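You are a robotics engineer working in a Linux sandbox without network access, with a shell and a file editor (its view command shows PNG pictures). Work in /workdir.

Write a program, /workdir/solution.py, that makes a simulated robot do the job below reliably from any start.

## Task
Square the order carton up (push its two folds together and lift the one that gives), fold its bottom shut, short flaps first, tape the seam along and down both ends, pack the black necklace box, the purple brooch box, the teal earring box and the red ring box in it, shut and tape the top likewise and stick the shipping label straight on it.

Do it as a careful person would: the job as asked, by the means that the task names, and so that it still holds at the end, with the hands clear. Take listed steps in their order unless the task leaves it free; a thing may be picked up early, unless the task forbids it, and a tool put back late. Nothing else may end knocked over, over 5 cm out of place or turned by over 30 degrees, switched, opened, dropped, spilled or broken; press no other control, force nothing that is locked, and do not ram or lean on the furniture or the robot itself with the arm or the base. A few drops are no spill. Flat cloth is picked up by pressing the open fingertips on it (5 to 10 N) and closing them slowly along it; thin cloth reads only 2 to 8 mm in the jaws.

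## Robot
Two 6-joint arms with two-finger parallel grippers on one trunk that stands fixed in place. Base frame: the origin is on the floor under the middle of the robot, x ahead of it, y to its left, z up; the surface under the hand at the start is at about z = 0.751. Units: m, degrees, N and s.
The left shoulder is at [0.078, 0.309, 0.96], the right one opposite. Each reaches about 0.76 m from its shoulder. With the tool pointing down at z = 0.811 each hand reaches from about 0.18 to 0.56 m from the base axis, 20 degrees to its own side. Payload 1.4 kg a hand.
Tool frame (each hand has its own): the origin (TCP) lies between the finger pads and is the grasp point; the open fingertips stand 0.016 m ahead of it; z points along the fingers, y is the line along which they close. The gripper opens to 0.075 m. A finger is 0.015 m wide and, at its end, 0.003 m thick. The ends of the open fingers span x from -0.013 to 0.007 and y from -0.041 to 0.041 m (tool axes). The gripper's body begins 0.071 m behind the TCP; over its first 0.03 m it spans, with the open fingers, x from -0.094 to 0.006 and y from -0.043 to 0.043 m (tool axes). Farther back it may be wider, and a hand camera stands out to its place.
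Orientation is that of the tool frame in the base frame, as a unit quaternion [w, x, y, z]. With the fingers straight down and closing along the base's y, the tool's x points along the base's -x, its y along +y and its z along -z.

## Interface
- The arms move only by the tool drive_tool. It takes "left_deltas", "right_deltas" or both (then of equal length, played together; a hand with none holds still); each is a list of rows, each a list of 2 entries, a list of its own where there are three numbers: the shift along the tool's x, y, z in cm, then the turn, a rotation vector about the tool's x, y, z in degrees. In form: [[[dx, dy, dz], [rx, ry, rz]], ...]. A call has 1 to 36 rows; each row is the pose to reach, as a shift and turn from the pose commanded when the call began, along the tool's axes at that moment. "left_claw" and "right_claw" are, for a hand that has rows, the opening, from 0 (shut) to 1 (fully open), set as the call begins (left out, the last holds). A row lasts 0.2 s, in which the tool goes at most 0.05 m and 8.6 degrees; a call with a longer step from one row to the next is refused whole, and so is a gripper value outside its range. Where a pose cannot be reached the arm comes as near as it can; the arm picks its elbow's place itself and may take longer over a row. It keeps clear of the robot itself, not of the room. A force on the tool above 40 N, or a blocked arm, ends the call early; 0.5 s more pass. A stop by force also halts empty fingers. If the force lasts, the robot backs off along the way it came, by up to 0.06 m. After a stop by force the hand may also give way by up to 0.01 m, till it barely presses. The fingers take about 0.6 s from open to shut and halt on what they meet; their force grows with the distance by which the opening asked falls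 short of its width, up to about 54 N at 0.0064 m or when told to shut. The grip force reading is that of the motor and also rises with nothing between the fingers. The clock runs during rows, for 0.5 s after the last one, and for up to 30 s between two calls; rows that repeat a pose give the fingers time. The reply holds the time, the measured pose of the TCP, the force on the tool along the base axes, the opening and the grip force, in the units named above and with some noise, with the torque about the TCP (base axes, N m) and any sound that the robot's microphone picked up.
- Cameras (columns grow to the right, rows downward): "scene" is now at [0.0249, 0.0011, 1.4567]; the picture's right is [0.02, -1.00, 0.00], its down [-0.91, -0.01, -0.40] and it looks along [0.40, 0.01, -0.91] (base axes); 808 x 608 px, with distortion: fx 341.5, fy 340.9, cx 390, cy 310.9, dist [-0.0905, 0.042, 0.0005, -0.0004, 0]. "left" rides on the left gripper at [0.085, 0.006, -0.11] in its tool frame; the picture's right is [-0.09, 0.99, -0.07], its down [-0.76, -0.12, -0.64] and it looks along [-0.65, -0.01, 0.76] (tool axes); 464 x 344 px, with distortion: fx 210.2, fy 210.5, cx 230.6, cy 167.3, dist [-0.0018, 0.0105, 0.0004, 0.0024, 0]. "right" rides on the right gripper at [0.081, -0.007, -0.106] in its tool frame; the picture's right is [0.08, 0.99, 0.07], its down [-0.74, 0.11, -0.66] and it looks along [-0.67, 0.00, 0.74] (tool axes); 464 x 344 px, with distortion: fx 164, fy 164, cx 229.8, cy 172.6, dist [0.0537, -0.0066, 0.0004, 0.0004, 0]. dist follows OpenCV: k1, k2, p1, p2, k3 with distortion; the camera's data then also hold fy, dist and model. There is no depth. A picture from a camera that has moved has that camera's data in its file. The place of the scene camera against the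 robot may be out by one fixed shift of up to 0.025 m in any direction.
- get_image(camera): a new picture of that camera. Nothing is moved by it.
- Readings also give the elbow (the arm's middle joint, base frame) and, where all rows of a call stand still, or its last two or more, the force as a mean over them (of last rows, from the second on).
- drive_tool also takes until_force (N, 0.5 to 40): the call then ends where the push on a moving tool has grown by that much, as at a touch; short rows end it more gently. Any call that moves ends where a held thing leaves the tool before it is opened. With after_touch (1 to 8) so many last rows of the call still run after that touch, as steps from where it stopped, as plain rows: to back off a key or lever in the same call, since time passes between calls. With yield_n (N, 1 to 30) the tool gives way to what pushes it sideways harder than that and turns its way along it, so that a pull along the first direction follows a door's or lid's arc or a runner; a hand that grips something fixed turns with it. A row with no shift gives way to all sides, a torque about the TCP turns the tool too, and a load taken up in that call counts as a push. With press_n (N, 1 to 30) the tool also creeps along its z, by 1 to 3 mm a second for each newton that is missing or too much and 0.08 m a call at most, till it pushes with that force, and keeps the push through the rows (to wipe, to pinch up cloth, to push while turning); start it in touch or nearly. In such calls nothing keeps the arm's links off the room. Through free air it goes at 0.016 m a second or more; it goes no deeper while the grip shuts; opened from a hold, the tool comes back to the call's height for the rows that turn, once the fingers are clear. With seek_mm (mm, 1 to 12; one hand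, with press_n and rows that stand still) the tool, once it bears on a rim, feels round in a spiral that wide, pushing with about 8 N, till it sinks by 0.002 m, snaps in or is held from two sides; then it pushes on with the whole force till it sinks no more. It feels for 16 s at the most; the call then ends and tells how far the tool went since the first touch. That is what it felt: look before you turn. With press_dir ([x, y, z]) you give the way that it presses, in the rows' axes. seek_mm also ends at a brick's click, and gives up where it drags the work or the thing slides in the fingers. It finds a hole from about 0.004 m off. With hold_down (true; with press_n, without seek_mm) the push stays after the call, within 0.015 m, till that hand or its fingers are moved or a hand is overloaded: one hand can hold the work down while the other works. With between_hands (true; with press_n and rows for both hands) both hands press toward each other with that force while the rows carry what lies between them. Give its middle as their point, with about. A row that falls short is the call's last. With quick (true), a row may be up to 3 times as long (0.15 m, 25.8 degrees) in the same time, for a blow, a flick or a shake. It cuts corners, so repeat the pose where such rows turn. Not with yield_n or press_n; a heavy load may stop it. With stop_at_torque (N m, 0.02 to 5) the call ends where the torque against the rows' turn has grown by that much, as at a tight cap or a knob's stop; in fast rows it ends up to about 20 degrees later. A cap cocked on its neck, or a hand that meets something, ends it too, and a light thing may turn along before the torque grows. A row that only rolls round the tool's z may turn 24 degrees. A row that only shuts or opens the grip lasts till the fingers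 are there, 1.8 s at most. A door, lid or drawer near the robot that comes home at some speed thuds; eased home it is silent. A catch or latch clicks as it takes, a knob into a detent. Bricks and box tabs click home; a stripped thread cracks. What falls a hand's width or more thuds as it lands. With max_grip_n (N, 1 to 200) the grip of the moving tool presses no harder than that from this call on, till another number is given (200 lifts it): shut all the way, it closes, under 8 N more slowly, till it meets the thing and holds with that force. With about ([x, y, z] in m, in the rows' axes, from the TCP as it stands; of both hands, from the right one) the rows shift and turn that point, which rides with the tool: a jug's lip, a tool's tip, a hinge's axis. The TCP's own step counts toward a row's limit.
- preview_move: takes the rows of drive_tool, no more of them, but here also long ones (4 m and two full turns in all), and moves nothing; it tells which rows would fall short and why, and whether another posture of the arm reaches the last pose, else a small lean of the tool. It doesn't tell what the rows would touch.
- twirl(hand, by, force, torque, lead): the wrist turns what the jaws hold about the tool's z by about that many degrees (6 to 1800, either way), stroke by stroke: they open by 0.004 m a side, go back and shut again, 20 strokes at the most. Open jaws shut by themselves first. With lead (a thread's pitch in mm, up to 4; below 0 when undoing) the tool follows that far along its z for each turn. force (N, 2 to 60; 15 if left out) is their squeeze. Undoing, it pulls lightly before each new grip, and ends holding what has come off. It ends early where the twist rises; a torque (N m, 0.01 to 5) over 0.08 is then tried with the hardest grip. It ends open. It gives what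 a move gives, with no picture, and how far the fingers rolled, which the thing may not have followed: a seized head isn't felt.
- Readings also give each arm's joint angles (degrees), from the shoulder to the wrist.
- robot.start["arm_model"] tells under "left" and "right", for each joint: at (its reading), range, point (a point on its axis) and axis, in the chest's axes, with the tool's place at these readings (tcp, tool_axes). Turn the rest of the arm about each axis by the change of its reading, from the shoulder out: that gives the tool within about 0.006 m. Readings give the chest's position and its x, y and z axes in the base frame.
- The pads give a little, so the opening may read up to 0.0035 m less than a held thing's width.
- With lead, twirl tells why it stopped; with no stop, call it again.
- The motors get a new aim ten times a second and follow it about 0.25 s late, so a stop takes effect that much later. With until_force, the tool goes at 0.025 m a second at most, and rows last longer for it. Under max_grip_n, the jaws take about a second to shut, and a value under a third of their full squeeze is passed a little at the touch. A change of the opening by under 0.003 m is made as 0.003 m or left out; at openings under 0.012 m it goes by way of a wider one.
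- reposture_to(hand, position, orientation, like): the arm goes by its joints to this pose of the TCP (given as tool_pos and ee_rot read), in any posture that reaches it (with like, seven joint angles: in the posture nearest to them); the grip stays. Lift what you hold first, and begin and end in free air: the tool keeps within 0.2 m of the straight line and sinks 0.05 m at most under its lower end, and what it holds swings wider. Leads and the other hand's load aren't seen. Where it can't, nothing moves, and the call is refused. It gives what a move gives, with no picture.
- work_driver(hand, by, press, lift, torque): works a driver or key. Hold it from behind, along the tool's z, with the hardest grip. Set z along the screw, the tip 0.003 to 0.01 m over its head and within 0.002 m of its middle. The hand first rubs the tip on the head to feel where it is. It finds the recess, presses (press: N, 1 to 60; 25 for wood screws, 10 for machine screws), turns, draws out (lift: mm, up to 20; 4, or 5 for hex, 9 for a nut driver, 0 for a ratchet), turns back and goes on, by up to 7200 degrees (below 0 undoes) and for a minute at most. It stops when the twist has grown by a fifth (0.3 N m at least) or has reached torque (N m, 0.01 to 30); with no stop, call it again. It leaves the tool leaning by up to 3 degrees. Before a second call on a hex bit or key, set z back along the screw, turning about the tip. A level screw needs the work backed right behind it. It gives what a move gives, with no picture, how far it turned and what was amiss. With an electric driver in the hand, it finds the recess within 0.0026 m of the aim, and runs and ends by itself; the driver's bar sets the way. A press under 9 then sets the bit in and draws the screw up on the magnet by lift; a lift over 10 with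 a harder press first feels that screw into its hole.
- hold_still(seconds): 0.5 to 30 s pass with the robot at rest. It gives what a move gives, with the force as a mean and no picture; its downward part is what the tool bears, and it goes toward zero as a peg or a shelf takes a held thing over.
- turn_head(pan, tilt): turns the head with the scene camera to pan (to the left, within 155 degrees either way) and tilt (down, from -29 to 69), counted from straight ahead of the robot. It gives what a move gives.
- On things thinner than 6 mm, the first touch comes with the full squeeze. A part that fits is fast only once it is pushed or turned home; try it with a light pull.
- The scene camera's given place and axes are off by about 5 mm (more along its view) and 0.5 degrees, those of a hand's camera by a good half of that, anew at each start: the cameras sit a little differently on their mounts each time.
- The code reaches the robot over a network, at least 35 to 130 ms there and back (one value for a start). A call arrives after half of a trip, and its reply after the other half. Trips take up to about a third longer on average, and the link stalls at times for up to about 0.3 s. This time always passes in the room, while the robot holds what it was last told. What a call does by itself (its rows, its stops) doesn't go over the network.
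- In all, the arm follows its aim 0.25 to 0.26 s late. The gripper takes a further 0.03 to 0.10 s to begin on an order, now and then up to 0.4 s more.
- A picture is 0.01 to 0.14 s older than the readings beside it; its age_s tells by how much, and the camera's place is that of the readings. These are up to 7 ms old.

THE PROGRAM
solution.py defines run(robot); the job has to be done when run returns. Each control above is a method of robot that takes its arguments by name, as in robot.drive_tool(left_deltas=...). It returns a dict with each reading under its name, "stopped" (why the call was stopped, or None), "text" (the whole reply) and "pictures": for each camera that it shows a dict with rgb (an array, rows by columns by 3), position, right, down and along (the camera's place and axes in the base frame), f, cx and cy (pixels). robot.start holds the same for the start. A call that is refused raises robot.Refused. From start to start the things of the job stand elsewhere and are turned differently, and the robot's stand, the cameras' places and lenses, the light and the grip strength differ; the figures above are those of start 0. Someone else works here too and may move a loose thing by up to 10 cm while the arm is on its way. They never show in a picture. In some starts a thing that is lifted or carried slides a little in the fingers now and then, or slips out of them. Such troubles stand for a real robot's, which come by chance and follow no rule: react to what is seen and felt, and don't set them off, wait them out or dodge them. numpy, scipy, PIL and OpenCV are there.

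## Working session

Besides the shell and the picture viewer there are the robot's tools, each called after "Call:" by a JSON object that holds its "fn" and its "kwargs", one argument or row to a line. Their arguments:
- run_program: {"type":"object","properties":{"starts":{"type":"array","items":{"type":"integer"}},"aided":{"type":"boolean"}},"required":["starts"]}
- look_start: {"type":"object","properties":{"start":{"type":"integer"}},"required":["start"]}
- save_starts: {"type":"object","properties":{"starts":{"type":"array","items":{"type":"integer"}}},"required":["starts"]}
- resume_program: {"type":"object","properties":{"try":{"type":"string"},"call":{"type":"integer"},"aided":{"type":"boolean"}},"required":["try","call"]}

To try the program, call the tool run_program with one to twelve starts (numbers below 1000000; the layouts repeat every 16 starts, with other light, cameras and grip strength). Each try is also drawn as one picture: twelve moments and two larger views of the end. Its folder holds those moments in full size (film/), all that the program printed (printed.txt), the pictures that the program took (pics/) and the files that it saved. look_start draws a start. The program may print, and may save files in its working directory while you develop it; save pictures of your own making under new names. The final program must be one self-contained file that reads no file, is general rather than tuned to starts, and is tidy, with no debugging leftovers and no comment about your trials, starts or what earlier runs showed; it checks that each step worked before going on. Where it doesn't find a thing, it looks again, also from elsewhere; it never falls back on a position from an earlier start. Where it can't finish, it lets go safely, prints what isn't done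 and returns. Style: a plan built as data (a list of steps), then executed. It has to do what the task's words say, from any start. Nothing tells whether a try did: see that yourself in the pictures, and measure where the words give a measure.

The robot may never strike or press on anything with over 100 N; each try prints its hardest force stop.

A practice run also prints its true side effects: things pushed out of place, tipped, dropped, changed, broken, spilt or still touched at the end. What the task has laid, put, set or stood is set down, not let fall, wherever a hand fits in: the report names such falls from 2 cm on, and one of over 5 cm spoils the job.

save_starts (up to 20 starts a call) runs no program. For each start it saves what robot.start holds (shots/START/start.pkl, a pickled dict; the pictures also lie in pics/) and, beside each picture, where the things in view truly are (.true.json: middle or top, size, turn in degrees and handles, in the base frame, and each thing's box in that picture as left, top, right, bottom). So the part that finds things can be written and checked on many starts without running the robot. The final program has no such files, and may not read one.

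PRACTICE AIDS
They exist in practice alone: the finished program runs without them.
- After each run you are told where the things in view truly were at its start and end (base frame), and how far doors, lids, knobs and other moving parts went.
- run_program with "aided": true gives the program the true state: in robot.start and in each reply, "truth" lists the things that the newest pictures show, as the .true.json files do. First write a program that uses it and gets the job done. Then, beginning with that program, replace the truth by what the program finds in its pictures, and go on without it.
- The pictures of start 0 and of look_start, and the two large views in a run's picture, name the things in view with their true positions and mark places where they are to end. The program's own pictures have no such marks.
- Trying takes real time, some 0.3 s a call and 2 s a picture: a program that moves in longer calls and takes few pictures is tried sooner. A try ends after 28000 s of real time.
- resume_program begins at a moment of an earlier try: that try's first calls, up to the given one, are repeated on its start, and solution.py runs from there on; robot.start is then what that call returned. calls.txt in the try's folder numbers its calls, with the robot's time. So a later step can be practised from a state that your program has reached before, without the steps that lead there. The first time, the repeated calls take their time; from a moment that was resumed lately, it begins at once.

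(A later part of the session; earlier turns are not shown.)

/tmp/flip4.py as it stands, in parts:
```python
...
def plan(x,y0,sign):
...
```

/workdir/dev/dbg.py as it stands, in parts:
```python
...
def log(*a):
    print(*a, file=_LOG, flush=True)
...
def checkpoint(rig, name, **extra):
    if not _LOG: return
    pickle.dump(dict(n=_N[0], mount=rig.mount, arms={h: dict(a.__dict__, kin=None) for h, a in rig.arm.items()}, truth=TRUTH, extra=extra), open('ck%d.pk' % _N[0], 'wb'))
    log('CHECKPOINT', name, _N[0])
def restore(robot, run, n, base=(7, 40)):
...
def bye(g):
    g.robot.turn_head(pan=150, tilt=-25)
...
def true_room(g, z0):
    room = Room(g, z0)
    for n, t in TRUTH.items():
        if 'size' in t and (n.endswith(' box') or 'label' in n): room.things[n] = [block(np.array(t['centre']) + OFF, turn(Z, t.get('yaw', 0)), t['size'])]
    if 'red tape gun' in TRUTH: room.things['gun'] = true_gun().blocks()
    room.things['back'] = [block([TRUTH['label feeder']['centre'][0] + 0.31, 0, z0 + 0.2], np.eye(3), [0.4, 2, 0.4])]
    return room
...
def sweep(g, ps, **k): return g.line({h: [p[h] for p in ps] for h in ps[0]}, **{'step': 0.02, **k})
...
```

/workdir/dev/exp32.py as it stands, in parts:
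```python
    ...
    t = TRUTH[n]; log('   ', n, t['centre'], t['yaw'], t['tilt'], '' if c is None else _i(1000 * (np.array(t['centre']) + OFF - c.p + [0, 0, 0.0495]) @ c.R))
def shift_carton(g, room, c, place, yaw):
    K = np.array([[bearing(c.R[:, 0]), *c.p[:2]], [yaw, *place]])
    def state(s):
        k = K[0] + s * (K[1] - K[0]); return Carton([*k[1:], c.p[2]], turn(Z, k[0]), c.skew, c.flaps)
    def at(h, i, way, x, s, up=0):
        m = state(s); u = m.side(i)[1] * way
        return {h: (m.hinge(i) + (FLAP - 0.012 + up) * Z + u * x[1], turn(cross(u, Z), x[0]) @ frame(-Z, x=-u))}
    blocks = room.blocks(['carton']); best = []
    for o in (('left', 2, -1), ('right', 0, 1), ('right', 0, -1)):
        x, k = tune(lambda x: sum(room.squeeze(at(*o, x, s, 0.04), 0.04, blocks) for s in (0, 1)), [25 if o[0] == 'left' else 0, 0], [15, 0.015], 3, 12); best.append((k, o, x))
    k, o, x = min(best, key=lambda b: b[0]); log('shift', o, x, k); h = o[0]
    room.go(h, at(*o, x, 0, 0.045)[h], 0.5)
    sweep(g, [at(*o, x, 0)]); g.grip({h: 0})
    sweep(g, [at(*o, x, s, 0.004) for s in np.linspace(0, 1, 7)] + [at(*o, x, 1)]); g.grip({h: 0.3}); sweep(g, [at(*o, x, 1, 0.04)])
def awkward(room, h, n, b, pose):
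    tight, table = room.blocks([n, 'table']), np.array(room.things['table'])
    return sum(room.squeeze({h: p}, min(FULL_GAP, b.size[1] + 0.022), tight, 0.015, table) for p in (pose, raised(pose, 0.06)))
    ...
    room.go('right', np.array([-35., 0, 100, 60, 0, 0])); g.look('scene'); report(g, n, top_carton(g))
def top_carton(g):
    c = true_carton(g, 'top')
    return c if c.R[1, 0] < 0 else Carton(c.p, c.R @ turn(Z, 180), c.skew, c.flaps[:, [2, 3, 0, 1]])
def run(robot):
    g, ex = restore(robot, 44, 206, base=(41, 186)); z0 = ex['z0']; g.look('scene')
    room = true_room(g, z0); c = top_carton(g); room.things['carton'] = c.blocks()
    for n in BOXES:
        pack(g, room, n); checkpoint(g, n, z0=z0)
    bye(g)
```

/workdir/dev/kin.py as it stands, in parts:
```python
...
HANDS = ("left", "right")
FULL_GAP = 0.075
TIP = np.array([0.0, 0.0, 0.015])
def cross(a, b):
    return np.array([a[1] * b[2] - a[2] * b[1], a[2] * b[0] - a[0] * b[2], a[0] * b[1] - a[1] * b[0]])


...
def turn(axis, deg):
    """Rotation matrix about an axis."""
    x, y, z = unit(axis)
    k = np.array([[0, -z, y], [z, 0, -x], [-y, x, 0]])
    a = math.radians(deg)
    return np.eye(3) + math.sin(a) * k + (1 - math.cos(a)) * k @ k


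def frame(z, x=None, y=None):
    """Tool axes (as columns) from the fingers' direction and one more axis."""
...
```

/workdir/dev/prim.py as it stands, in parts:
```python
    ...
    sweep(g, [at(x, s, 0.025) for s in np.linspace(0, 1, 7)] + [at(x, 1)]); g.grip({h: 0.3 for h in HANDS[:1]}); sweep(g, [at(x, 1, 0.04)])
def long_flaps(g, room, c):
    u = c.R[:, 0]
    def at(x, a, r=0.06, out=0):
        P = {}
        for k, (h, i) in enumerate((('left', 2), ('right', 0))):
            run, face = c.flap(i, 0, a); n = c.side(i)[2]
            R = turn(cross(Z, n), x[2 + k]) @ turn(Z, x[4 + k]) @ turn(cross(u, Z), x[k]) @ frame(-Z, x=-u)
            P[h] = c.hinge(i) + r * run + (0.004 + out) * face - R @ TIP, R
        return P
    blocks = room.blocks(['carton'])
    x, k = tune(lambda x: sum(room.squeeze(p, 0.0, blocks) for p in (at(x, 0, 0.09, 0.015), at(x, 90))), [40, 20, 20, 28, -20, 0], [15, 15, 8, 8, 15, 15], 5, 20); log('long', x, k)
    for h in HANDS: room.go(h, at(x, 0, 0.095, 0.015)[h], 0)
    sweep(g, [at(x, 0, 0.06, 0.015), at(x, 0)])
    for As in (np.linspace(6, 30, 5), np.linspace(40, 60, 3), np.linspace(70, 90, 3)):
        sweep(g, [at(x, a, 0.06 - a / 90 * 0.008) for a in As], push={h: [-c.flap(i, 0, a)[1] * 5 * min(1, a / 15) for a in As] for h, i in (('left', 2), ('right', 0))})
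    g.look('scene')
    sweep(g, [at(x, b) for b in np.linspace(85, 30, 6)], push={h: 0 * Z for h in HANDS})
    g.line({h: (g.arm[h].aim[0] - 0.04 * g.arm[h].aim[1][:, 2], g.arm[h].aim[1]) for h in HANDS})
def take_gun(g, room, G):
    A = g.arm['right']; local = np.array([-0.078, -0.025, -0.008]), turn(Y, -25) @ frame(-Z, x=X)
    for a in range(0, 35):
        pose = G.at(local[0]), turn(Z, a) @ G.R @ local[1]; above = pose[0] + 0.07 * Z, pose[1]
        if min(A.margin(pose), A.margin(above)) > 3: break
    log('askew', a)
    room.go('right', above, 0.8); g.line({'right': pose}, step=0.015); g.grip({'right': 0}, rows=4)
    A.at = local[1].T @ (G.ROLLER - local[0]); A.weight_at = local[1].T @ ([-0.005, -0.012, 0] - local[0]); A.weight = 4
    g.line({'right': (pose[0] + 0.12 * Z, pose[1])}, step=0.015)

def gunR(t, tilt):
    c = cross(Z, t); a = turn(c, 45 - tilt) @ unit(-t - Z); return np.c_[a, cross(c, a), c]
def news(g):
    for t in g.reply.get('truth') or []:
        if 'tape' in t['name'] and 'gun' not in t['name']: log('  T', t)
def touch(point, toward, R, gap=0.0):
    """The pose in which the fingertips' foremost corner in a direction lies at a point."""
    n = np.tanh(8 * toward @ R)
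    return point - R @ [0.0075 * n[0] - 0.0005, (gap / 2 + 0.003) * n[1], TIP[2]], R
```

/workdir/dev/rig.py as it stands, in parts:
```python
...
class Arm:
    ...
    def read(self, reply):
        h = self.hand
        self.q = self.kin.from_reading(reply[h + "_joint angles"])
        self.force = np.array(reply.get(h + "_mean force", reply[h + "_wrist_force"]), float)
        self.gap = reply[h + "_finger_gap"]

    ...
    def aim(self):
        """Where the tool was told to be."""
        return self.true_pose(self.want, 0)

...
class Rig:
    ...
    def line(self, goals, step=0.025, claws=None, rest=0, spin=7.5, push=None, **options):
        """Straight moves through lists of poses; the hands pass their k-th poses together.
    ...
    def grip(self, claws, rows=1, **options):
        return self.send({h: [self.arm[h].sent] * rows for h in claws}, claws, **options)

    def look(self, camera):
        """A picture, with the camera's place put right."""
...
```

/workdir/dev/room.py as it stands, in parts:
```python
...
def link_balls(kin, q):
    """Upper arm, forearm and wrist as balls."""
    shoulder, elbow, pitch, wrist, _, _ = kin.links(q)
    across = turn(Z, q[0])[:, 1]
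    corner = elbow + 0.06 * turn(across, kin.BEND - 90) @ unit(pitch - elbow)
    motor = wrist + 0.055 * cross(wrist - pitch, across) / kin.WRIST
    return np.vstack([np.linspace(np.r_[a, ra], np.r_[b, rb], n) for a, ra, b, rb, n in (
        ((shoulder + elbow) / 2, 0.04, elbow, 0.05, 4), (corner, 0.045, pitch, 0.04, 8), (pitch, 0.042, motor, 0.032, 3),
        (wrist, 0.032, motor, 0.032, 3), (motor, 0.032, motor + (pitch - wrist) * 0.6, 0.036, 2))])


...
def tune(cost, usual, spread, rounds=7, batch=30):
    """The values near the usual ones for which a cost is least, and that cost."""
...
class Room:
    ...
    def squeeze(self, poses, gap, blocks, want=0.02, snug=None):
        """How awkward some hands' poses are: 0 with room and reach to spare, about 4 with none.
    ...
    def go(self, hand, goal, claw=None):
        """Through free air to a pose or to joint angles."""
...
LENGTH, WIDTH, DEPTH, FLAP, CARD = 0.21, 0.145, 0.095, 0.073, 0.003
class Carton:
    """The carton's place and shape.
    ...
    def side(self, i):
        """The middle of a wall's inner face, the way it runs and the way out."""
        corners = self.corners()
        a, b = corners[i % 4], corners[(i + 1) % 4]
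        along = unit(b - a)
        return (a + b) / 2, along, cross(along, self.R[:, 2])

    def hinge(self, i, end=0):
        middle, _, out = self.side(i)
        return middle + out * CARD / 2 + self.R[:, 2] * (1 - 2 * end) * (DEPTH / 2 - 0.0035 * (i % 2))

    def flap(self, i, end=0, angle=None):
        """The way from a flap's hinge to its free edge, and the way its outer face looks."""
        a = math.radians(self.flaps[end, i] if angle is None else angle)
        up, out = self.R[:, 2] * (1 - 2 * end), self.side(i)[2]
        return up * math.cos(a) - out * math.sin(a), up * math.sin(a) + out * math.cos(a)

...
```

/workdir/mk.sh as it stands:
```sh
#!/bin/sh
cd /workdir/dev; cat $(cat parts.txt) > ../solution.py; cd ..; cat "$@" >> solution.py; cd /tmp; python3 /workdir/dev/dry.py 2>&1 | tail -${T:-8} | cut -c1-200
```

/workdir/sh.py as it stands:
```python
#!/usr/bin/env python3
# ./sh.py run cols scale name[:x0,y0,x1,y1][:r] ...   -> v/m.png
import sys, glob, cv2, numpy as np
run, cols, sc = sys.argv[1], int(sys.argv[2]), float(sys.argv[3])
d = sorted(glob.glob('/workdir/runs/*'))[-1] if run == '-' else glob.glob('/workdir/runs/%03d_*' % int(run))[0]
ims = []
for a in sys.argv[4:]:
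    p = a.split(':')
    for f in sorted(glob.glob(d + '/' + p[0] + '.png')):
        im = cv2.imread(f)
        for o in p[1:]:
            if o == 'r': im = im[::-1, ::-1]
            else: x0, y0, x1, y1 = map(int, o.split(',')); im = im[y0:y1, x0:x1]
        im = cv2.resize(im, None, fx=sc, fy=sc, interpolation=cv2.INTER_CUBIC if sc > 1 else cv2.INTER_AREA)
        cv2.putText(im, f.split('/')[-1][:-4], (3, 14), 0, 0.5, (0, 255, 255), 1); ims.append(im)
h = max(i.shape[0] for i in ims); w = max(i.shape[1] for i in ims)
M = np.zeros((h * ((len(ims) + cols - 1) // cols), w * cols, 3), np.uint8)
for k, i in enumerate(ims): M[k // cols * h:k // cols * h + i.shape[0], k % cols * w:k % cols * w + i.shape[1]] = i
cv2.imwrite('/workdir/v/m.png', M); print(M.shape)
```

View /workdir/v/m.png

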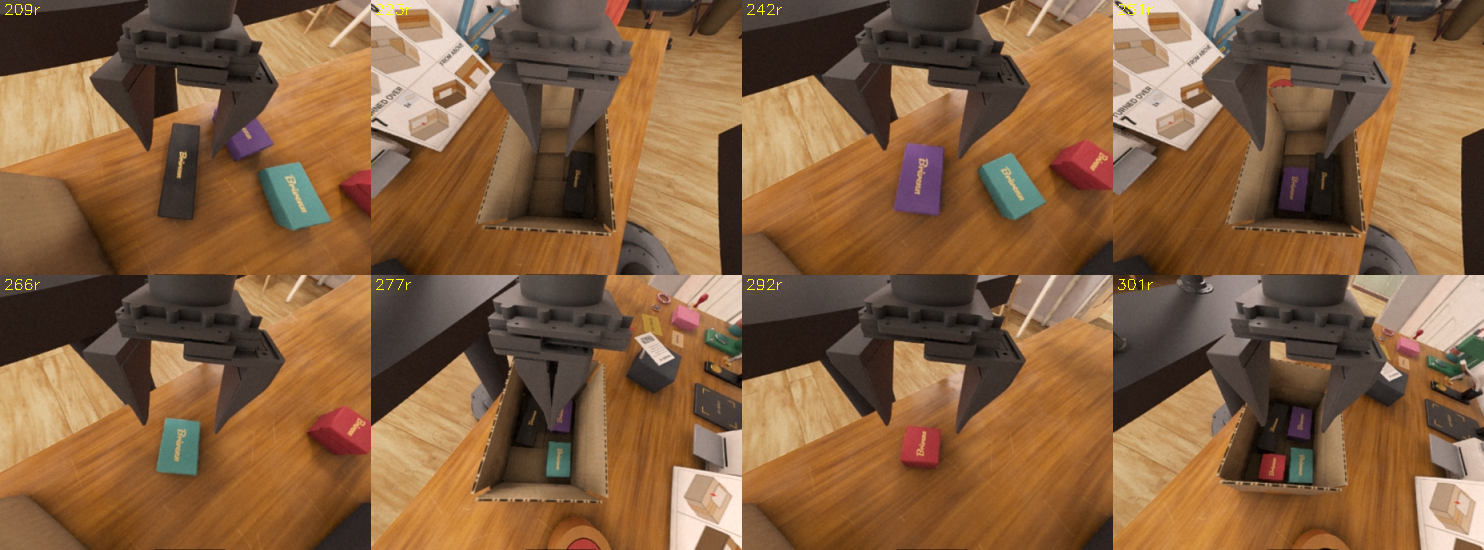

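```bash
cd /workdir
sed -i 's/motor = wrist + 0.055/motor = wrist + 0.063/' dev/room.py
python3 - <<'E'
s=open('/workdir/dev/exp32.py').read()
a=s.index('def shift_carton'); b=s.index('def awkward'); t=s[a:b]
a=s.index('def top_carton'); b=s.index('def run('); t+=s[a:b]
s=open('/workdir/dev/exp21.py').read(); t+=s[:s.index('def run(')]
t+='''
def short_flaps(g, room, c, most):
    d = c.R[:, 1]
    def at(x, a, r, out=0):
        P = {}
        for k, (h, i) in enumerate((('left', 3), ('right', 1))):
            run, face = c.flap(i, 0, min(a, most[k])); n = c.side(i)[2]
            R = turn(cross(Z, n), np.interp(a, [90, 140, 170], [x[2 + k], 6, -8])) @ turn(cross(d, Z), x[k] - 8 * a / 140) @ frame(-Z, x=-d)
            P[h] = c.hinge(i) + r * run + (0.004 + out) * face - 0.012 * d - R @ TIP, R
        return P
    blocks = room.blocks(['carton'])
    x, k = tune(lambda x: sum(room.squeeze(p, 0, blocks) for p in (at(x, 0, 0.09, 0.015), at(x, 90, 0.05), at(x, 135, 0.048))), [20, 20, 18, 14], [8, 8, 4, 4], 4, 15); log('short', x, k)
    for h in HANDS: room.go(h, at(x, 0, 0.09, 0.015)[h], 0)
    g.grip({h: 0 for h in HANDS}, max_grip_n=200)
    sweep(g, [at(x, 0, 0.058, 0.015), at(x, 0, 0.058)])
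    for As in (np.linspace(8, 45, 6), np.linspace(55, 90, 4), np.linspace(100, max(most), 6)):
        sweep(g, [at(x, a, np.interp(a, [0, 90], [0.058, 0.05])) for a in As], push={h: [-c.flap(i, 0, a)[1] * 3.5 * min(1, a / 15) for a in As] for h, i in (('left', 3), ('right', 1))})
    sweep(g, [at(x, 120, 0.05)], push={h: 0 * Z for h in HANDS}); sweep(g, [at(x, a, 0.05) for a in (100, 80, 60, 45)])
    g.line({h: (g.arm[h].aim[0] + 0.04 * Z + [-0.03, 0.04 * g.arm[h].kin.side, 0], g.arm[h].aim[1]) for h in HANDS})
def run(robot):
    g, ex = restore(robot, 46, 303); z0 = ex['z0']; g.look('scene'); dry = hasattr(type(robot), 'DRY')
    room = true_room(g, z0); c = top_carton(g)
    if dry: c = Carton([0.425, -0.257, 0.791], turn(Z, -69))
    room.things = {k: v for k, v in room.things.items() if not k.endswith('box') or 'gift' in k}; room.things['carton'] = c.blocks()
    short_flaps(g, room, c, (138, 130))
    room.go('right', np.array([-45., 0, 100, 60, 0, 0])); g.look('scene')
    if not dry: c = top_carton(g)
    room.things['carton'] = c.blocks()
    shift_carton(g, room, c, [0.46, -0.18], -47); room.things['carton'] = Carton([0.46, -0.18, 0.791], turn(Z, -47)).blocks()
    room.go('left', np.array([10., 0, 100, 60, 0, 0])); g.look('scene')
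    c = Carton([0.46, -0.18, 0.791], turn(Z, -47)) if dry else top_carton(g); room.things['carton'] = c.blocks()
    checkpoint(g, 'short', z0=z0, c=c.__dict__)
    long_flaps(g, room, c); g.look('scene'); g.look('left')
    checkpoint(g, 'long', z0=z0, c=c.__dict__)
    bye(g)
'''
open('/workdir/dev/exp33.py','w').write(t)
E
T=10 ./mk.sh dev/prim.py dev/exp33.py
```

```text
    ~~~~~^^^^^^^^^^^^^^^^^^^^^^^^^^^^^^^^^^^^^^^^^^^^^^^^^^^^^^^^^^^^^^^^^^^^^^^^^^^^^^^^^^^^^^^^^^^^^^^^^^^^^^^^^^^^^^^^^^^^^^^^^^^^^^^^^^^^^^^^^^^^^^^^^^^^^^^^^^^^^^^^^^^^^^^^^^^^^
  File "/workdir/solution.py", line 1008, in sweep
    def sweep(g, ps, **k): return g.line({h: [p[h] for p in ps] for h in ps[0]}, **{'step': 0.02, **k})
                                  ~~~~~~^^^^^^^^^^^^^^^^^^^^^^^^^^^^^^^^^^^^^^^^^^^^^^^^^^^^^^^^^^^^^^^
  File "/workdir/solution.py", line 320, in line
    paths = {h: [self.arm[h].joints(blend(g[k], g[k + 1], s)) for k, s in marks] for h, g in goals.items()}
                 ~~~~~~~~~~~~~~~~~~^^^^^^^^^^^^^^^^^^^^^^^^^^
  File "/workdir/solution.py", line 224, in joints
    raise Trouble(f"the {self.hand} arm is too short for a move")
<run_path>.Trouble: the left arm is too short for a move
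```

```bash
cd /workdir && python3 - <<'E'
s=open('/workdir/dev/exp33.py').read()
a=s.index('def short_flaps')
s=s[:a]+'''def short_flaps(g, room, c, most):
    SIDES = {'left': 3, 'right': 1}
    def one(h, x, a, r, out=0):
        i = SIDES[h]; a = min(a, most[h]); run, face = c.flap(i, 0, a); _, along, n = c.side(i)
        lean, aside, roll = x[:3] + np.interp(a, [60, most[h]], [0, 1]) * x[3:6]
        R = turn(along, lean) @ turn(n, aside) @ turn(Z, roll) @ frame(-Z, x=n)
        return touch(c.hinge(i) + r * run + (0.0015 + out) * face + x[6] * along, -face, R)
    def at(a, r, out=0): return {h: one(h, plan[h], a, r, out) for h in HANDS}
    blocks = room.blocks(['carton']); plan = {}
    keys = [(k, Carton(c.p, c.R, c.skew, [[0, k[0], 0, k[0]], c.flaps[1]]).blocks()) for k in ((0, 0.09, 0.015), (0, 0.058), (90, 0.05), (130, 0.05))]
    for h, usual in (('left', [38, 0, 0, -5, 0, 0, 0]), ('right', [20, 25, -90, -5, -5, 0, 0])):
        plan[h], k = tune(lambda x: sum(room.squeeze({h: one(h, x, *k)}, 0, blocks, snug=b) for k, b in keys), usual, [8, 10, 20, 6, 6, 10, 0.012], 6, 20); log('short', h, plan[h], k)
    log(room.squeeze(at(90, 0.05), 0, blocks))
    for h in HANDS: room.go(h, at(0, 0.09, 0.015)[h], 0)
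    g.grip({h: 0 for h in HANDS}, max_grip_n=200)
    sweep(g, [at(0, 0.058, 0.015), at(0, 0.058)])
    for As in (np.linspace(8, 45, 6), np.linspace(55, 90, 4), np.linspace(100, max(most.values()), 6)):
        sweep(g, [at(a, np.interp(a, [0, 90], [0.058, 0.05])) for a in As], push={h: [-c.flap(i, 0, a)[1] * 3.5 * min(1, a / 15) for a in As] for h, i in SIDES.items()})
    g.look('scene')
    sweep(g, [at(120, 0.05)], push={h: 0 * Z for h in HANDS}); sweep(g, [at(a, 0.05) for a in (100, 80, 60, 45)] + [at(0, 0.09, 0.015)])
def run(robot):
    g, ex = restore(robot, 46, 303); z0 = ex['z0']; g.look('scene'); dry = hasattr(type(robot), 'DRY')
    room = true_room(g, z0); c = top_carton(g)
    if dry: c = Carton([0.425, -0.257, 0.791], turn(Z, -69))
    room.things = {k: v for k, v in room.things.items() if not k.endswith('box') or 'gift' in k}; room.things['carton'] = c.blocks()
    shift_carton(g, room, c, [0.46, -0.18], -47); room.things['carton'] = Carton([0.46, -0.18, 0.791], turn(Z, -47)).blocks()
    room.go('left', np.array([10., 0, 100, 60, 0, 0])); g.look('scene')
    c = Carton([0.46, -0.18, 0.791], turn(Z, -47)) if dry else top_carton(g); room.things['carton'] = c.blocks()
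    checkpoint(g, 'placed', z0=z0, c=c.__dict__)
    short_flaps(g, room, c, {'left': 138, 'right': 130}); g.look('scene')
    if not dry: c = top_carton(g)
    room.things['carton'] = c.blocks()
    checkpoint(g, 'short', z0=z0, c=c.__dict__)
    long_flaps(g, room, c); g.look('scene'); g.look('left')
    checkpoint(g, 'long', z0=z0, c=c.__dict__)
    bye(g)
'''
open('/workdir/dev/exp33.py','w').write(s)
E
T=10 ./mk.sh dev/prim.py dev/exp33.py
```

```text
shift ('left', 2, -1) [65.653  0.001] 0.0
short left [38.  0.  0. -5.  0.  0.  0.] 0.0
short right [  8.605  23.116 -35.058  -4.827 -10.614  12.287   0.002] 0.1248729281590999
5.187343169084125
long [ 60.628 -25.67   41.453   8.864  -0.551  -0.048] 0.173182454553434
dry ok: 38 calls, 50 s
```

```bash
cd /workdir && python3 - <<'E'
s=open('/workdir/dev/exp33.py').read()
s=s.replace("room.squeeze({h: one(h, x, *k)}, 0, blocks, snug=b)","room.squeeze({**{o: one(o, plan[o], *k) for o in plan}, h: one(h, x, *k)}, 0, blocks, snug=b)").replace("[20, 25, -90, -5, -5, 0, 0]","[18, 22, -60, -5, -5, 0, 0]")
open('/workdir/dev/exp33.py','w').write(s)
E
T=10 ./mk.sh dev/prim.py dev/exp33.py
```

```text
shift ('left', 2, -1) [65.653  0.001] 0.0
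short left [38.  0.  0. -5.  0.  0.  0.] 0.0
short right [  7.144  24.94  -82.164  -1.409 -14.688  -7.036  -0.022] 0.42627253691076883
0.1593779208700156
long [ 60.628 -25.67   41.453   8.864  -0.551  -0.048] 0.173182454553434
dry ok: 38 calls, 49 s
```

Call:
{"fn": "resume_program", "kwargs": {
  "try": "046_start3",
  "call": 303,
  "aided": true
}}

```text
start 3: the program ran to its end; ended at 540 s after 38 calls; force stops 0; side effects: order carton back is still touched; order carton right top is still touched; order carton back top is still touched; picture: runs/047_start3/film.png
truly, at the start (base frame, m): order carton middle [0.466, -0.13, 0.746], turned -87.0 degrees; black necklace box middle [0.392, 0.201, 0.759], turned -120.0 degrees; order carton inside top [0.424, -0.132, 0.82], turned -87.0 degrees; purple brooch box middle [0.351, 0.082, 0.761], turned -90.0 degrees; teal earring box middle [0.457, 0.096, 0.76], turned -101.0 degrees; red ring box middle [0.498, 0.204, 0.765], turned -83.0 degrees; shipping label middle [0.595, 0.101, 0.82], turned -95.0 degrees; order carton left bottom flap middle [0.384, -0.101, 0.752], turned to 0.0 degrees (shut 90.0, open 0.0); order carton front bottom flap middle [0.382, -0.133, 0.746], turned to 0.0 degrees (shut 90.0, open 0.0); order carton left wall middle [0.465, -0.097, 0.752], turned to 2.0 degrees (shut 90.0, open 0.0); order carton back bottom flap middle [0.389, -0.278, 0.755], turned to 0.0 degrees (shut 90.0, open 0.0); order carton back wall middle [0.473, -0.274, 0.755], turned to 178.0 degrees (shut 90.0, open 0.0); order carton left top flap middle [0.545, -0.093, 0.752], turned to 0.0 degrees (shut 90.0, open 0.0); order carton front top flap middle [0.55, -0.126, 0.746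], turned to 0.0 degrees (shut 90.0, open 0.0); order carton back top flap middle [0.557, -0.271, 0.755], turned to 0.0 degrees (shut 90.0, open 0.0); label feeder middle [0.621, 0.098, 0.782], turned -95.0 degrees
truly, at the end (base frame, m): order carton middle [0.395, -0.253, 0.794], turned 132.0 degrees; order carton front top flap middle [0.395, -0.253, 0.878], turned to 1.4 degrees (shut 90.0, open 0.0); order carton right top flap middle [0.399, -0.146, 0.821], turned to 117.4 degrees (shut 90.0, open 0.0); order carton right wall middle [0.376, -0.123, 0.794], turned to 88.2 degrees (shut 90.0, open 0.0); order carton back top flap middle [0.5, -0.151, 0.878], turned to 3.2 degrees (shut 90.0, open 0.0); order carton back wall middle [0.501, -0.15, 0.794], turned to 91.8 degrees (shut 90.0, open 0.0); order carton left top flap middle [0.496, -0.256, 0.852], turned to 66.7 degrees (shut 90.0, open 0.0); order carton left wall middle [0.52, -0.28, 0.794], turned to 88.2 degrees (shut 90.0, open 0.0); label feeder middle [0.621, 0.098, 0.782], turned -95.0 degrees; red tape gun middle [0.559, -0.454, 0.774], turned 34.0 degrees; label printer print button middle [0.871, -0.114, 0.832], slid to -0.0 (shut 0.0, open 0.002); label printer power button middle [0.871, -0.046, 0.832], slid to -0.0 (shut 0.0, open 0.002)
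truly, parts that move: order carton left bottom flap turns from 90 (shut) to 0 (open) degrees: 0 at the start, 0 to 95 on the way, 89.9 at the end; order carton front bottom flap turns from 90 (shut) to 0 (open) degrees: 0 at the start, 0 to 90.4 on the way, 90.2 at the end; order carton left wall turns from 90 (shut) to 0 (open) degrees: 2 at the start, 2 to 88.2 on the way, 88.2 at the end; order carton back bottom flap turns from 90 (shut) to 0 (open) degrees: 0 at the start, 0 to 90.4 on the way, 90.2 at the end; order carton back wall turns from 90 (shut) to 0 (open) degrees: 178 at the start, 91.8 to 178 on the way, 91.8 at the end; order carton left top flap turns from 90 (shut) to 0 (open) degrees: 0 at the start, -0.5 to 128.5 on the way, 66.7 at the end; order carton front top flap turns from 90 (shut) to 0 (open) degrees: 0 at the start, -1.7 to 2.6 on the way, 1.4 at the end; order carton back top flap turns from 90 (shut) to 0 (open) degrees: 0 at the start, -2 to 3.6 on the way, 3.2 at the end
```

```bash
cd /workdir && ./lg 400 230; ./sh.py - 3 1.3 '*s:300,130,620,400'
```

```text
/workdir/runs/047_start3/
PIC 304s C[0.368,-0.286,0.794] y111 t90 ftf=-1.5 gun[0.559,-0.454,0.774] y34 t0 kbf=90 ktf=-1 label[0.592,0.126,0.82] y-123 t0 lbf=90 lw=87 rtf=1.3
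shift ('left', 2, -1) [65.653  0.001] 0.0
#305 t=488 l[499 -226 943] e[-1 0 -2] f[0 0 0] g36.5  
#306 t=489 l[496 -228 898] e[-4 -2 -1] f[0 0 0] g36.5  
#307 t=492 l[496 -228 896] e[-4 -2 -4] f[-1 2 1] g2.5  C[0.361,-0.288,0.794] y111 t90 ftf=-1.4 ktf=0
#308 t=494 l[509 -134 895] e[-4 -7 -5] f[-1 3 1] g2.5  C[0.402,-0.238,0.794] y131 t90 rtf=1.2
#309 t=495 l[513 -131 896] e[0 -3 -4] f[-2 2 1] g22.5  
#310 t=496 l[513 -126 938] e[0 2 -2] f[-1 1 1] g22.5  
#311 t=500 l[365 352 993] e[1 0 -2] f[-1 0 1] g22.5  
PIC 312s fbf=90
CHECKPOINT placed 312
short left [38.  0.  0. -5.  0.  0.  0.] 0.0
short right [  7.638  22.125 -85.432  -0.535  -6.792  -3.268  -0.017] 0.8437442776464272
0.03182181601171402
#313 t=504 l[358 -83 932] e[-2 0 0] f[1 -1 -1] g0.0  kw=93 rw=87
#314 t=506 r[519 -296 938] e[-1 2 0] f[0 0 1] g31.0  
#315 t=507 l[359 -83 932] e[-1 0 0] f[0 0 -1] g0.0 r[519 -294 937] e[0 5 -1] f[0 0 1] g0.0  
#316 t=508 l[368 -93 898] e[-2 1 -2] f[0 0 0] g0.0 r[511 -289 906] e[1 -1 0] f[0 0 0] g0.0  ltf=1.1
#317 t=510 l[394 -120 880] e[-4 3 -3] f[2 -2 -3] g0.0 r[481 -255 887] e[-7 -1 -3] f[-1 2 -2] g0.0  C[0.401,-0.236,0.794] y131 t90 ltf=50 rtf=45
#318 t=512 l[406 -134 847] e[-9 6 -6] f[1 -1 -3] g0.0 r[471 -244 848] e[-5 -4 -5] f[1 1 -3] g0.0  ltf=94 rtf=101
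#319 t=513 l[405 -133 816] e[1 -4 1] f[-2 3 -2] g0.0 r[479 -252 819] e[-5 -5 -2] f[2 -1 -2] g0.0  ltf=128 rtf=137
PIC 320s 
#321 t=514 l[415 -142 832] e[4 -6 4] f[-1 1 0] g0.0 r[475 -245 829] e[-6 -1 1] f[1 0 -1] g0.0  ltf=115 rtf=112
#322 t=516 l[359 -83 931] e[0 0 -1] f[-1 1 1] g0.0 r[518 -298 937] e[-2 0 -1] f[-1 0 2] g0.0  ltf=67 rtf=72
PIC 323s 
CHECKPOINT short 323
long [ 53.644 -22.504  42.964  -2.462  -4.448  -0.048] 0.02536360237780594
#324 t=518 l[468 -82 947] e[1 2 -1] f[0 0 0] g32.0  
#325 t=521 r[366 -241 941] e[1 1 -1] f[-1 -1 1] g0.0  
#326 t=522 l[459 -92 897] e[3 2 2] f[1 -2 -2] g32.0 r[373 -231 910] e[-3 1 -2] f[0 0 0] g0.0  
#327 t=524 l[465 -88 897] e[13 9 2] f[-5 -4 0] g32.5 r[387 -217 876] e[-18 -10 -18] f[7 7 -3] g0.0  C[0.417,-0.23,0.794] y134 t90 ftf=2.4 ktf=2.8 lw=88
#328 t=525 l[473 -82 895] e[20 16 0] f[-4 -1 2] g32.3 r[391 -209 828] e[-25 -12 -25] f[4 4 -3] g0.0  C[0.423,-0.224,0.794] y134 t90 ftf=1.4 ktf=2.7
#329 t=527 l[464 -85 908] e[7 8 -5] f[-2 0 1] g32.0 r[386 -209 816] e[-30 -13 -38] f[0 0 0] g0.0  C[0.421,-0.226,0.794] y135 t86 ktf=2.6
#330 t=528 l[453 -101 918] e[8 3 7] f[-4 -5 -3] g32.5 r[382 -212 812] e[-35 -15 -42] f[3 3 0] g0.0  C[0.418,-0.229,0.793] y135 t80 ftf=2.3 ktf=2.9
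#331 t=529 l[454 -104 914] e[18 8 7] f[-5 -7 -5] g32.5 r[382 -212 812] e[-34 -15 -42] f[3 4 0] g0.0  ktf=3.0
#332 t=530 l[453 -107 912] e[25 11 13] f[-6 -9 -9] g33.0 r[382 -212 812] e[-35 -15 -42] f[3 4 0] g0.0  C[0.418,-0.229,0.793] y134 t80 ftf=2.5 ktf=3.3
#333 t=531 l[455 -110 904] e[35 15 16] f[-7 -10 -10] g33.0 r[382 -212 811] e[-35 -15 -43] f[4 4 0] g0.0  C[0.417,-0.23,0.793] y134 t80 ftf=2.6 ktf=3.4
#334 t=532 l[460 -115 894] e[45 15 21] f[-9 -7 -10] g33.3 r[379 -212 810] e[-38 -16 -44] f[3 3 0] g0.0  C[0.413,-0.233,0.793] y131 t82 ftf=1.5
#335 t=533 l[462 -109 872] e[49 23 17] f[-7 -8 -10] g33.3 r[373 -213 807] e[-44 -16 -46] f[4 3 0] g0.0  C[0.406,-0.235,0.794] y131 t90 ktf=3.5
PIC 336s 
#337 t=535 l[462 -109 872] e[50 23 18] f[-4 -5 -15] g33.3 r[373 -213 808] e[-44 -17 -46] f[4 3 9] g0.0  ktf=3.6
#338 t=536 r[363 -241 900] e[-2 0 -3] f[-1 -1 2] g0.0  C[0.395,-0.253,0.794] y132 t90 ftf=1.4 ktf=3.1 rtf=117
PIC 339s kw=92 rw=88
PIC 340l 
CHECKPOINT long 340
(702, 1248, 3)
```

View /workdir/v/m.png

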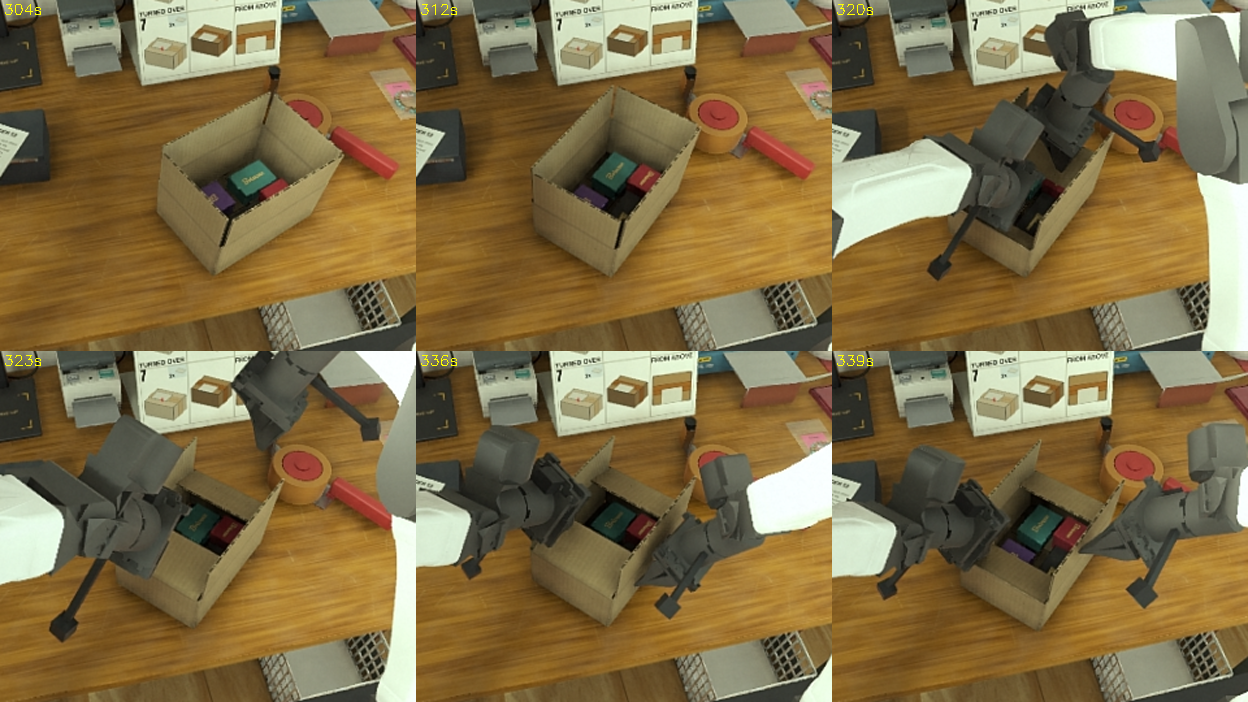

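```bash
cd /workdir
python3 - <<'E'
s=open('/workdir/dev/exp33.py').read()
a=s.index('def top_carton'); b=s.index('def long_flaps'); t=s[a:b]
t+='''
def long_flaps(g, room, c):
    u, v = c.R[:, 0], c.R[:, 1]; GAP = 0.032; L = g.arm['left']; TW = 34
    def pinch(y, a, back=0):
        run, face = c.flap(2, 0, a)
        return c.hinge(2) + (FLAP - 0.014 + back) * run + y[1] * u, turn(u, a) @ turn(-v, y[0]) @ frame(-Z, x=-u)
    def bar(y, up):
        R = turn(u, y[3]) @ turn(v, 40) @ frame(-Z, x=-u)
        return c.p + (DEPTH / 2 - 0.011 + up) * Z - 0.052 * u + y[2] * v - R @ [-0.008, 0, 0.015], R
    def left(x, a, r, out=0):
        run, face = c.flap(2, 0, a); R = turn(Z, x[1]) @ turn(cross(u, Z), x[0]) @ frame(-Z, x=-u)
        return c.hinge(2) + r * run + (0.0015 + out) * face + x[5] * u - R @ [0.007, GAP / 2, 0.015], R
    def right(x, a, r, out=0):
        run, face = c.flap(0, 0, a); n = c.side(0)[2]
        R = turn(cross(Z, n), x[2]) @ turn(Z, x[3]) @ turn(cross(u, Z), x[4]) @ frame(-Z, x=-u)
        return c.hinge(0) + (r + 0.002) * run + (0.004 + out) * face + (x[5] + 0.03) * u - R @ TIP, R
    blocks = room.blocks(['carton'])
    y, k = tune(lambda y: sum(room.squeeze(p, 0, blocks) for p in ({'left': pinch(y, 0, 0.045), 'right': bar(y, 0.09)}, {'left': pinch(y, TW), 'right': bar(y, 0)})), [65, -0.075, -0.003, 12], [8, 0.006, 0.004, 3], 4, 15); log('twist', y, k)
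    x, k = tune(lambda x: sum(room.squeeze(p, {'left': GAP, 'right': 0}, blocks) for p in ({'left': pinch(y, TW), 'right': right(x, 0, 0.09, 0.015)}, {'left': pinch(y, TW), 'right': right(x, 90, 0.048)}, {'left': left(x, 90, 0.059), 'right': right(x, 90, 0.048)})),
                [55, -20, 42, 0, -5, -0.05], [10, 10, 8, 15, 10, 0.008], 5, 20); log('long', x, k)
    room.go('left', pinch(y, 0, 0.045), 0.45); g.line({'left': pinch(y, 0)}); g.grip({'left': 0})
    room.go('right', bar(y, 0.09), 0); g.line({'right': [bar(y, 0.04), bar(y, 0)]}, step=0.01, push={'right': [0 * Z, -2 * Z]}); g.look('scene')
    for As in ((5, 10, 15, 20), (27, TW)): g.line({'left': [pinch(y, a) for a in As]}, push={'left': -4 * Z})
    g.look('scene')
    g.line({'right': bar(y, 0.09)}, push={'right': 0 * Z}); c.flaps[0] = 0, 90, TW, 90; room.things['carton'] = c.blocks()
    room.go('right', right(x, 0, 0.09, 0.015), 0)
    g.line({'right': [right(x, 0, 0.06, 0.015), right(x, 0, 0.06)]})
    flat = np.array([1, 1, 0])
    for As in (np.linspace(6, 42, 6), np.linspace(50, 90, 5)):
        F = [-c.flap(0, 0, a)[1] * 5 * min(1, a / 15) for a in As]
        g.line({'left': pinch(y, TW), 'right': [right(x, a, 0.06 - a / 90 * 0.012) for a in As]}, push={'right': F, 'left': [-f * flat - 3 * Z for f in F]})
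    pin = right(x, 90, 0.048); g.look('scene')
    g.line({'left': pinch(y, 16), 'right': pin}, step=0.006, push={'right': -9 * Z, 'left': 0 * Z}); g.grip({'left': GAP / FULL_GAP})
    g.line({'left': left(x, 16, 0.06, 0.004)}, step=0.01)
    more = np.zeros(3)
    for a in (28, 40, 55, 72, 90):
        F = -c.flap(2, 0, a)[1] * 5 + more
        g.line({'right': pin, 'left': left(x, a, 0.06 - 0.003 * a / 90)}, step=0.007, push={'left': F, 'right': -0.6 * F * flat - 9 * Z})
        more = np.clip(more + L.felt - F, -3, 3)
    g.look('scene')
    g.line({'left': L.aim, 'right': pin}, rest=3, push={'left': -13 * Z, 'right': 0 * Z})
    g.line({'right': [(pin[0] + 0.015 * Z, pin[1]), right(x, 90, -0.02, 0.05)]})
def run(robot):
    g, ex = restore(robot, 47, 323); z0 = ex['z0']; c = Carton(**ex['c'])
    room = true_room(g, z0)
    room.things = {k: v for k, v in room.things.items() if not k.endswith('box') or 'gift' in k}; room.things['carton'] = c.blocks()
    long_flaps(g, room, c); g.look('scene'); g.look('left')
    checkpoint(g, 'long', z0=z0, c=c.__dict__)
    bye(g)
'''
open('/workdir/dev/exp34.py','w').write(t)
E
T=10 ./mk.sh dev/prim.py dev/exp34.py
```

```text
twist [70.808 -0.07  -0.005 21.121] 0.2983386680514144
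long [ 59.477 -21.672  41.81   -1.876  -5.765  -0.05 ] 0.007996616094386209
dry ok: 29 calls, 29 s
```

```bash
cd /workdir && sed -i "s/sum(room.squeeze(p, 0, blocks) for p in ({'left': pinch(y, 0, 0.045)/sum(room.squeeze(p, 0, blocks, snug=c.blocks()[4:5]) for p in ({'left': pinch(y, 0, 0.045)/" dev/exp34.py && T=10 ./mk.sh dev/prim.py dev/exp34.py
```

```text
twist [67.539 -0.077  0.004 19.057] 1.6400920292461367
long [ 59.477 -21.672  41.81   -1.876  -5.765  -0.05 ] 0.007996616094386209
dry ok: 29 calls, 29 s
```

Call:
{"fn": "resume_program", "kwargs": {
  "try": "047_start3",
  "call": 323,
  "aided": true
}}

```text
start 3: the program ran to its end; ended at 552 s after 29 calls; force stops 0; side effects: order carton back is still touched; order carton right top is still touched; picture: runs/048_start3/film.png
truly, at the start (base frame, m): order carton middle [0.466, -0.13, 0.746], turned -87.0 degrees; black necklace box middle [0.392, 0.201, 0.759], turned -120.0 degrees; order carton inside top [0.424, -0.132, 0.82], turned -87.0 degrees; purple brooch box middle [0.351, 0.082, 0.761], turned -90.0 degrees; teal earring box middle [0.457, 0.096, 0.76], turned -101.0 degrees; red ring box middle [0.498, 0.204, 0.765], turned -83.0 degrees; shipping label middle [0.595, 0.101, 0.82], turned -95.0 degrees; order carton left bottom flap middle [0.384, -0.101, 0.752], turned to 0.0 degrees (shut 90.0, open 0.0); order carton front bottom flap middle [0.382, -0.133, 0.746], turned to 0.0 degrees (shut 90.0, open 0.0); order carton left wall middle [0.465, -0.097, 0.752], turned to 2.0 degrees (shut 90.0, open 0.0); order carton back bottom flap middle [0.389, -0.278, 0.755], turned to 0.0 degrees (shut 90.0, open 0.0); order carton back wall middle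 [0.473, -0.274, 0.755], turned to 178.0 degrees (shut 90.0, open 0.0); order carton left top flap middle [0.545, -0.093, 0.752], turned to 0.0 degrees (shut 90.0, open 0.0); order carton front top flap middle [0.55, -0.126, 0.746], turned to 0.0 degrees (shut 90.0, open 0.0); order carton back top flap middle [0.557, -0.271, 0.755], turned to 0.0 degrees (shut 90.0, open 0.0); label feeder middle [0.621, 0.098, 0.782], turned -95.0 degrees
truly, at the end (base frame, m): order carton middle [0.389, -0.246, 0.794], turned 134.0 degrees; order carton front top flap middle [0.393, -0.242, 0.878], turned to 7.0 degrees (shut 90.0, open 0.0); order carton right top flap middle [0.39, -0.138, 0.818], turned to 123.6 degrees (shut 90.0, open 0.0); order carton right wall middle [0.368, -0.116, 0.794], turned to 89.0 degrees (shut 90.0, open 0.0); order carton back wall middle [0.495, -0.141, 0.794], turned to 91.0 degrees (shut 90.0, open 0.0); order carton back top flap middle [0.487, -0.149, 0.876], turned to 17.5 degrees (shut 90.0, open 0.0); order carton right bottom flap middle [0.394, -0.143, 0.75], turned to 89.9 degrees (shut 90.0, open 0.0); order carton left top flap middle [0.491, -0.245, 0.846], turned to 77.7 degrees (shut 90.0, open 0.0); label feeder middle [0.621, 0.098, 0.782], turned -95.0 degrees; red tape gun middle [0.559, -0.454, 0.774], turned 34.0 degrees; label printer print button middle [0.871, -0.114, 0.832], slid to -0.0 (shut 0.0, open 0.002); label printer power button middle [0.871, -0.046, 0.832], slid to -0.0 (shut 0.0, open 0.002)
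truly, parts that move: order carton left bottom flap turns from 90 (shut) to 0 (open) degrees: 0 at the start, 0 to 90 on the way, 89.9 at the end; order carton front bottom flap turns from 90 (shut) to 0 (open) degrees: 0 at the start, 0 to 90.2 on the way, 90.2 at the end; order carton left wall turns from 90 (shut) to 0 (open) degrees: 2 at the start, 2 to 89.1 on the way, 89 at the end; order carton back bottom flap turns from 90 (shut) to 0 (open) degrees: 0 at the start, 0 to 90.3 on the way, 90.2 at the end; order carton back wall turns from 90 (shut) to 0 (open) degrees: 178 at the start, 90.9 to 178 on the way, 91 at the end; order carton left top flap turns from 90 (shut) to 0 (open) degrees: 0 at the start, -0.5 to 128.5 on the way, 77.7 at the end; order carton front top flap turns from 90 (shut) to 0 (open) degrees: 0 at the start, -1.5 to 20.4 on the way, 7 at the end; order carton back top flap turns from 90 (shut) to 0 (open) degrees: 0 at the start, -0.9 to 36.3 on the way, 17.5 at the end
```

```bash
cd /workdir && ./lg 400 230; ./sh.py - 3 1.3 '*s:300,130,620,400'
```

```text
/workdir/runs/048_start3/
twist [67.539 -0.077  0.004 19.057] 1.6400920292461367
long [ 59.477 -21.672  41.81   -1.876  -5.765  -0.05 ] 0.007996616094386209
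#324 t=519 l[455 -75 945] e[0 0 2] f[-1 0 1] g34.0  C[0.401,-0.236,0.794] y131 t90 ftf=-1.4 gun[0.559,-0.454,0.774] y34 t0 label[0.592,0.126,0.82] y-123 t0 lbf=90 ltf=67 lw=87 rtf=72
#325 t=520 l[453 -75 897] e[-1 0 -1] f[1 -1 0] g34.0  
#326 t=520 l[454 -74 897] e[0 1 0] f[1 -1 -1] g2.0  C[0.4,-0.236,0.794] y131 t90
#327 t=522 r[418 -150 932] e[0 -1 -2] f[0 0 0] g0.0  
#328 t=525 r[420 -146 859] e[2 3 15] f[0 1 -5] g0.0  ltf=94 rtf=82
PIC 329s kbf=90
#330 t=526 l[440 -88 895] e[1 1 1] f[-2 2 -2] g2.0  C[0.401,-0.235,0.794] y132 t90 ktf=18 ltf=96 lw=89 rtf=84
#331 t=527 l[430 -97 889] e[1 0 1] f[-2 1 -2] g2.0  C[0.4,-0.235,0.794] y132 t90 ktf=33 ltf=102 rtf=93
PIC 332s 
#333 t=529 r[419 -146 934] e[1 3 0] f[-1 -1 1] g0.0  C[0.402,-0.234,0.794] y132 t90 ltf=84 rtf=86
#334 t=532 r[363 -241 942] e[-1 0 0] f[0 0 0] g0.0  C[0.401,-0.234,0.794] y132 t90
#335 t=533 r[373 -230 910] e[-3 1 -2] f[0 0 0] g0.0  
#336 t=535 l[432 -91 887] e[2 6 0] f[-2 -4 -4] g2.0 r[392 -212 881] e[-13 -6 -14] f[5 5 -2] g0.0  C[0.409,-0.227,0.794] y134 t90 ftf=20 ktf=35
#337 t=536 l[439 -81 886] e[10 16 -1] f[-1 -3 -4] g2.0 r[394 -207 831] e[-22 -12 -23] f[3 4 -3] g0.0  C[0.422,-0.217,0.794] y136 t90 ftf=7 ktf=36 rtf=87
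PIC 338s 
#339 t=538 l[450 -75 895] e[9 11 0] f[0 -3 -2] g2.0 r[390 -208 818] e[-26 -13 -36] f[0 0 0] g0.0  C[0.42,-0.221,0.794] y134 t90 ktf=18 ltf=78 rtf=84
#340 t=539 l[446 -81 894] e[4 5 -1] f[-4 3 2] g32.0  ktf=17 rtf=83
#341 t=540 l[454 -91 908] e[9 8 -4] f[-1 -1 0] g32.3  C[0.42,-0.223,0.794] y134 t90
#342 t=541 l[453 -99 909] e[19 11 4] f[-4 -7 -5] g32.8 r[388 -210 816] e[-28 -14 -38] f[2 2 0] g0.0  C[0.418,-0.226,0.794] y132 t89 ktf=18
#343 t=542 l[453 -104 908] e[26 12 10] f[-6 -9 -8] g33.0 r[386 -210 815] e[-30 -14 -39] f[2 3 0] g0.0  C[0.416,-0.227,0.794] y131 t90 ktf=19 rtf=84
#344 t=543 l[452 -107 906] e[33 15 19] f[-5 -12 -11] g33.0 r[386 -210 815] e[-30 -15 -39] f[3 3 0] g0.0  ktf=20 ltf=79
#345 t=544 l[455 -111 897] e[42 17 25] f[-6 -11 -12] g33.0 r[386 -210 815] e[-30 -15 -39] f[3 3 0] g0.0  ktf=22 ltf=80
#346 t=546 l[460 -113 884] e[49 16 30] f[-6 -10 -12] g33.0 r[385 -211 814] e[-31 -15 -40] f[2 2 0] g0.0  C[0.415,-0.228,0.794] y131 t90 ktf=23 rtf=85
PIC 347s 
#348 t=547 l[464 -99 859] e[53 31 5] f[-8 -3 -12] g33.0 r[385 -210 815] e[-31 -14 -39] f[2 1 9] g0.0  C[0.416,-0.227,0.794] y131 t90 ltf=81 rtf=87
#349 t=549 r[365 -240 903] e[0 0 -1] f[-1 -1 2] g0.0  C[0.389,-0.246,0.794] y134 t90 ktf=18 ltf=78 rtf=124
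PIC 350s fbf=90 kw=91 rw=89
PIC 351l rbf=90
CHECKPOINT long 351
(702, 1248, 3)
```

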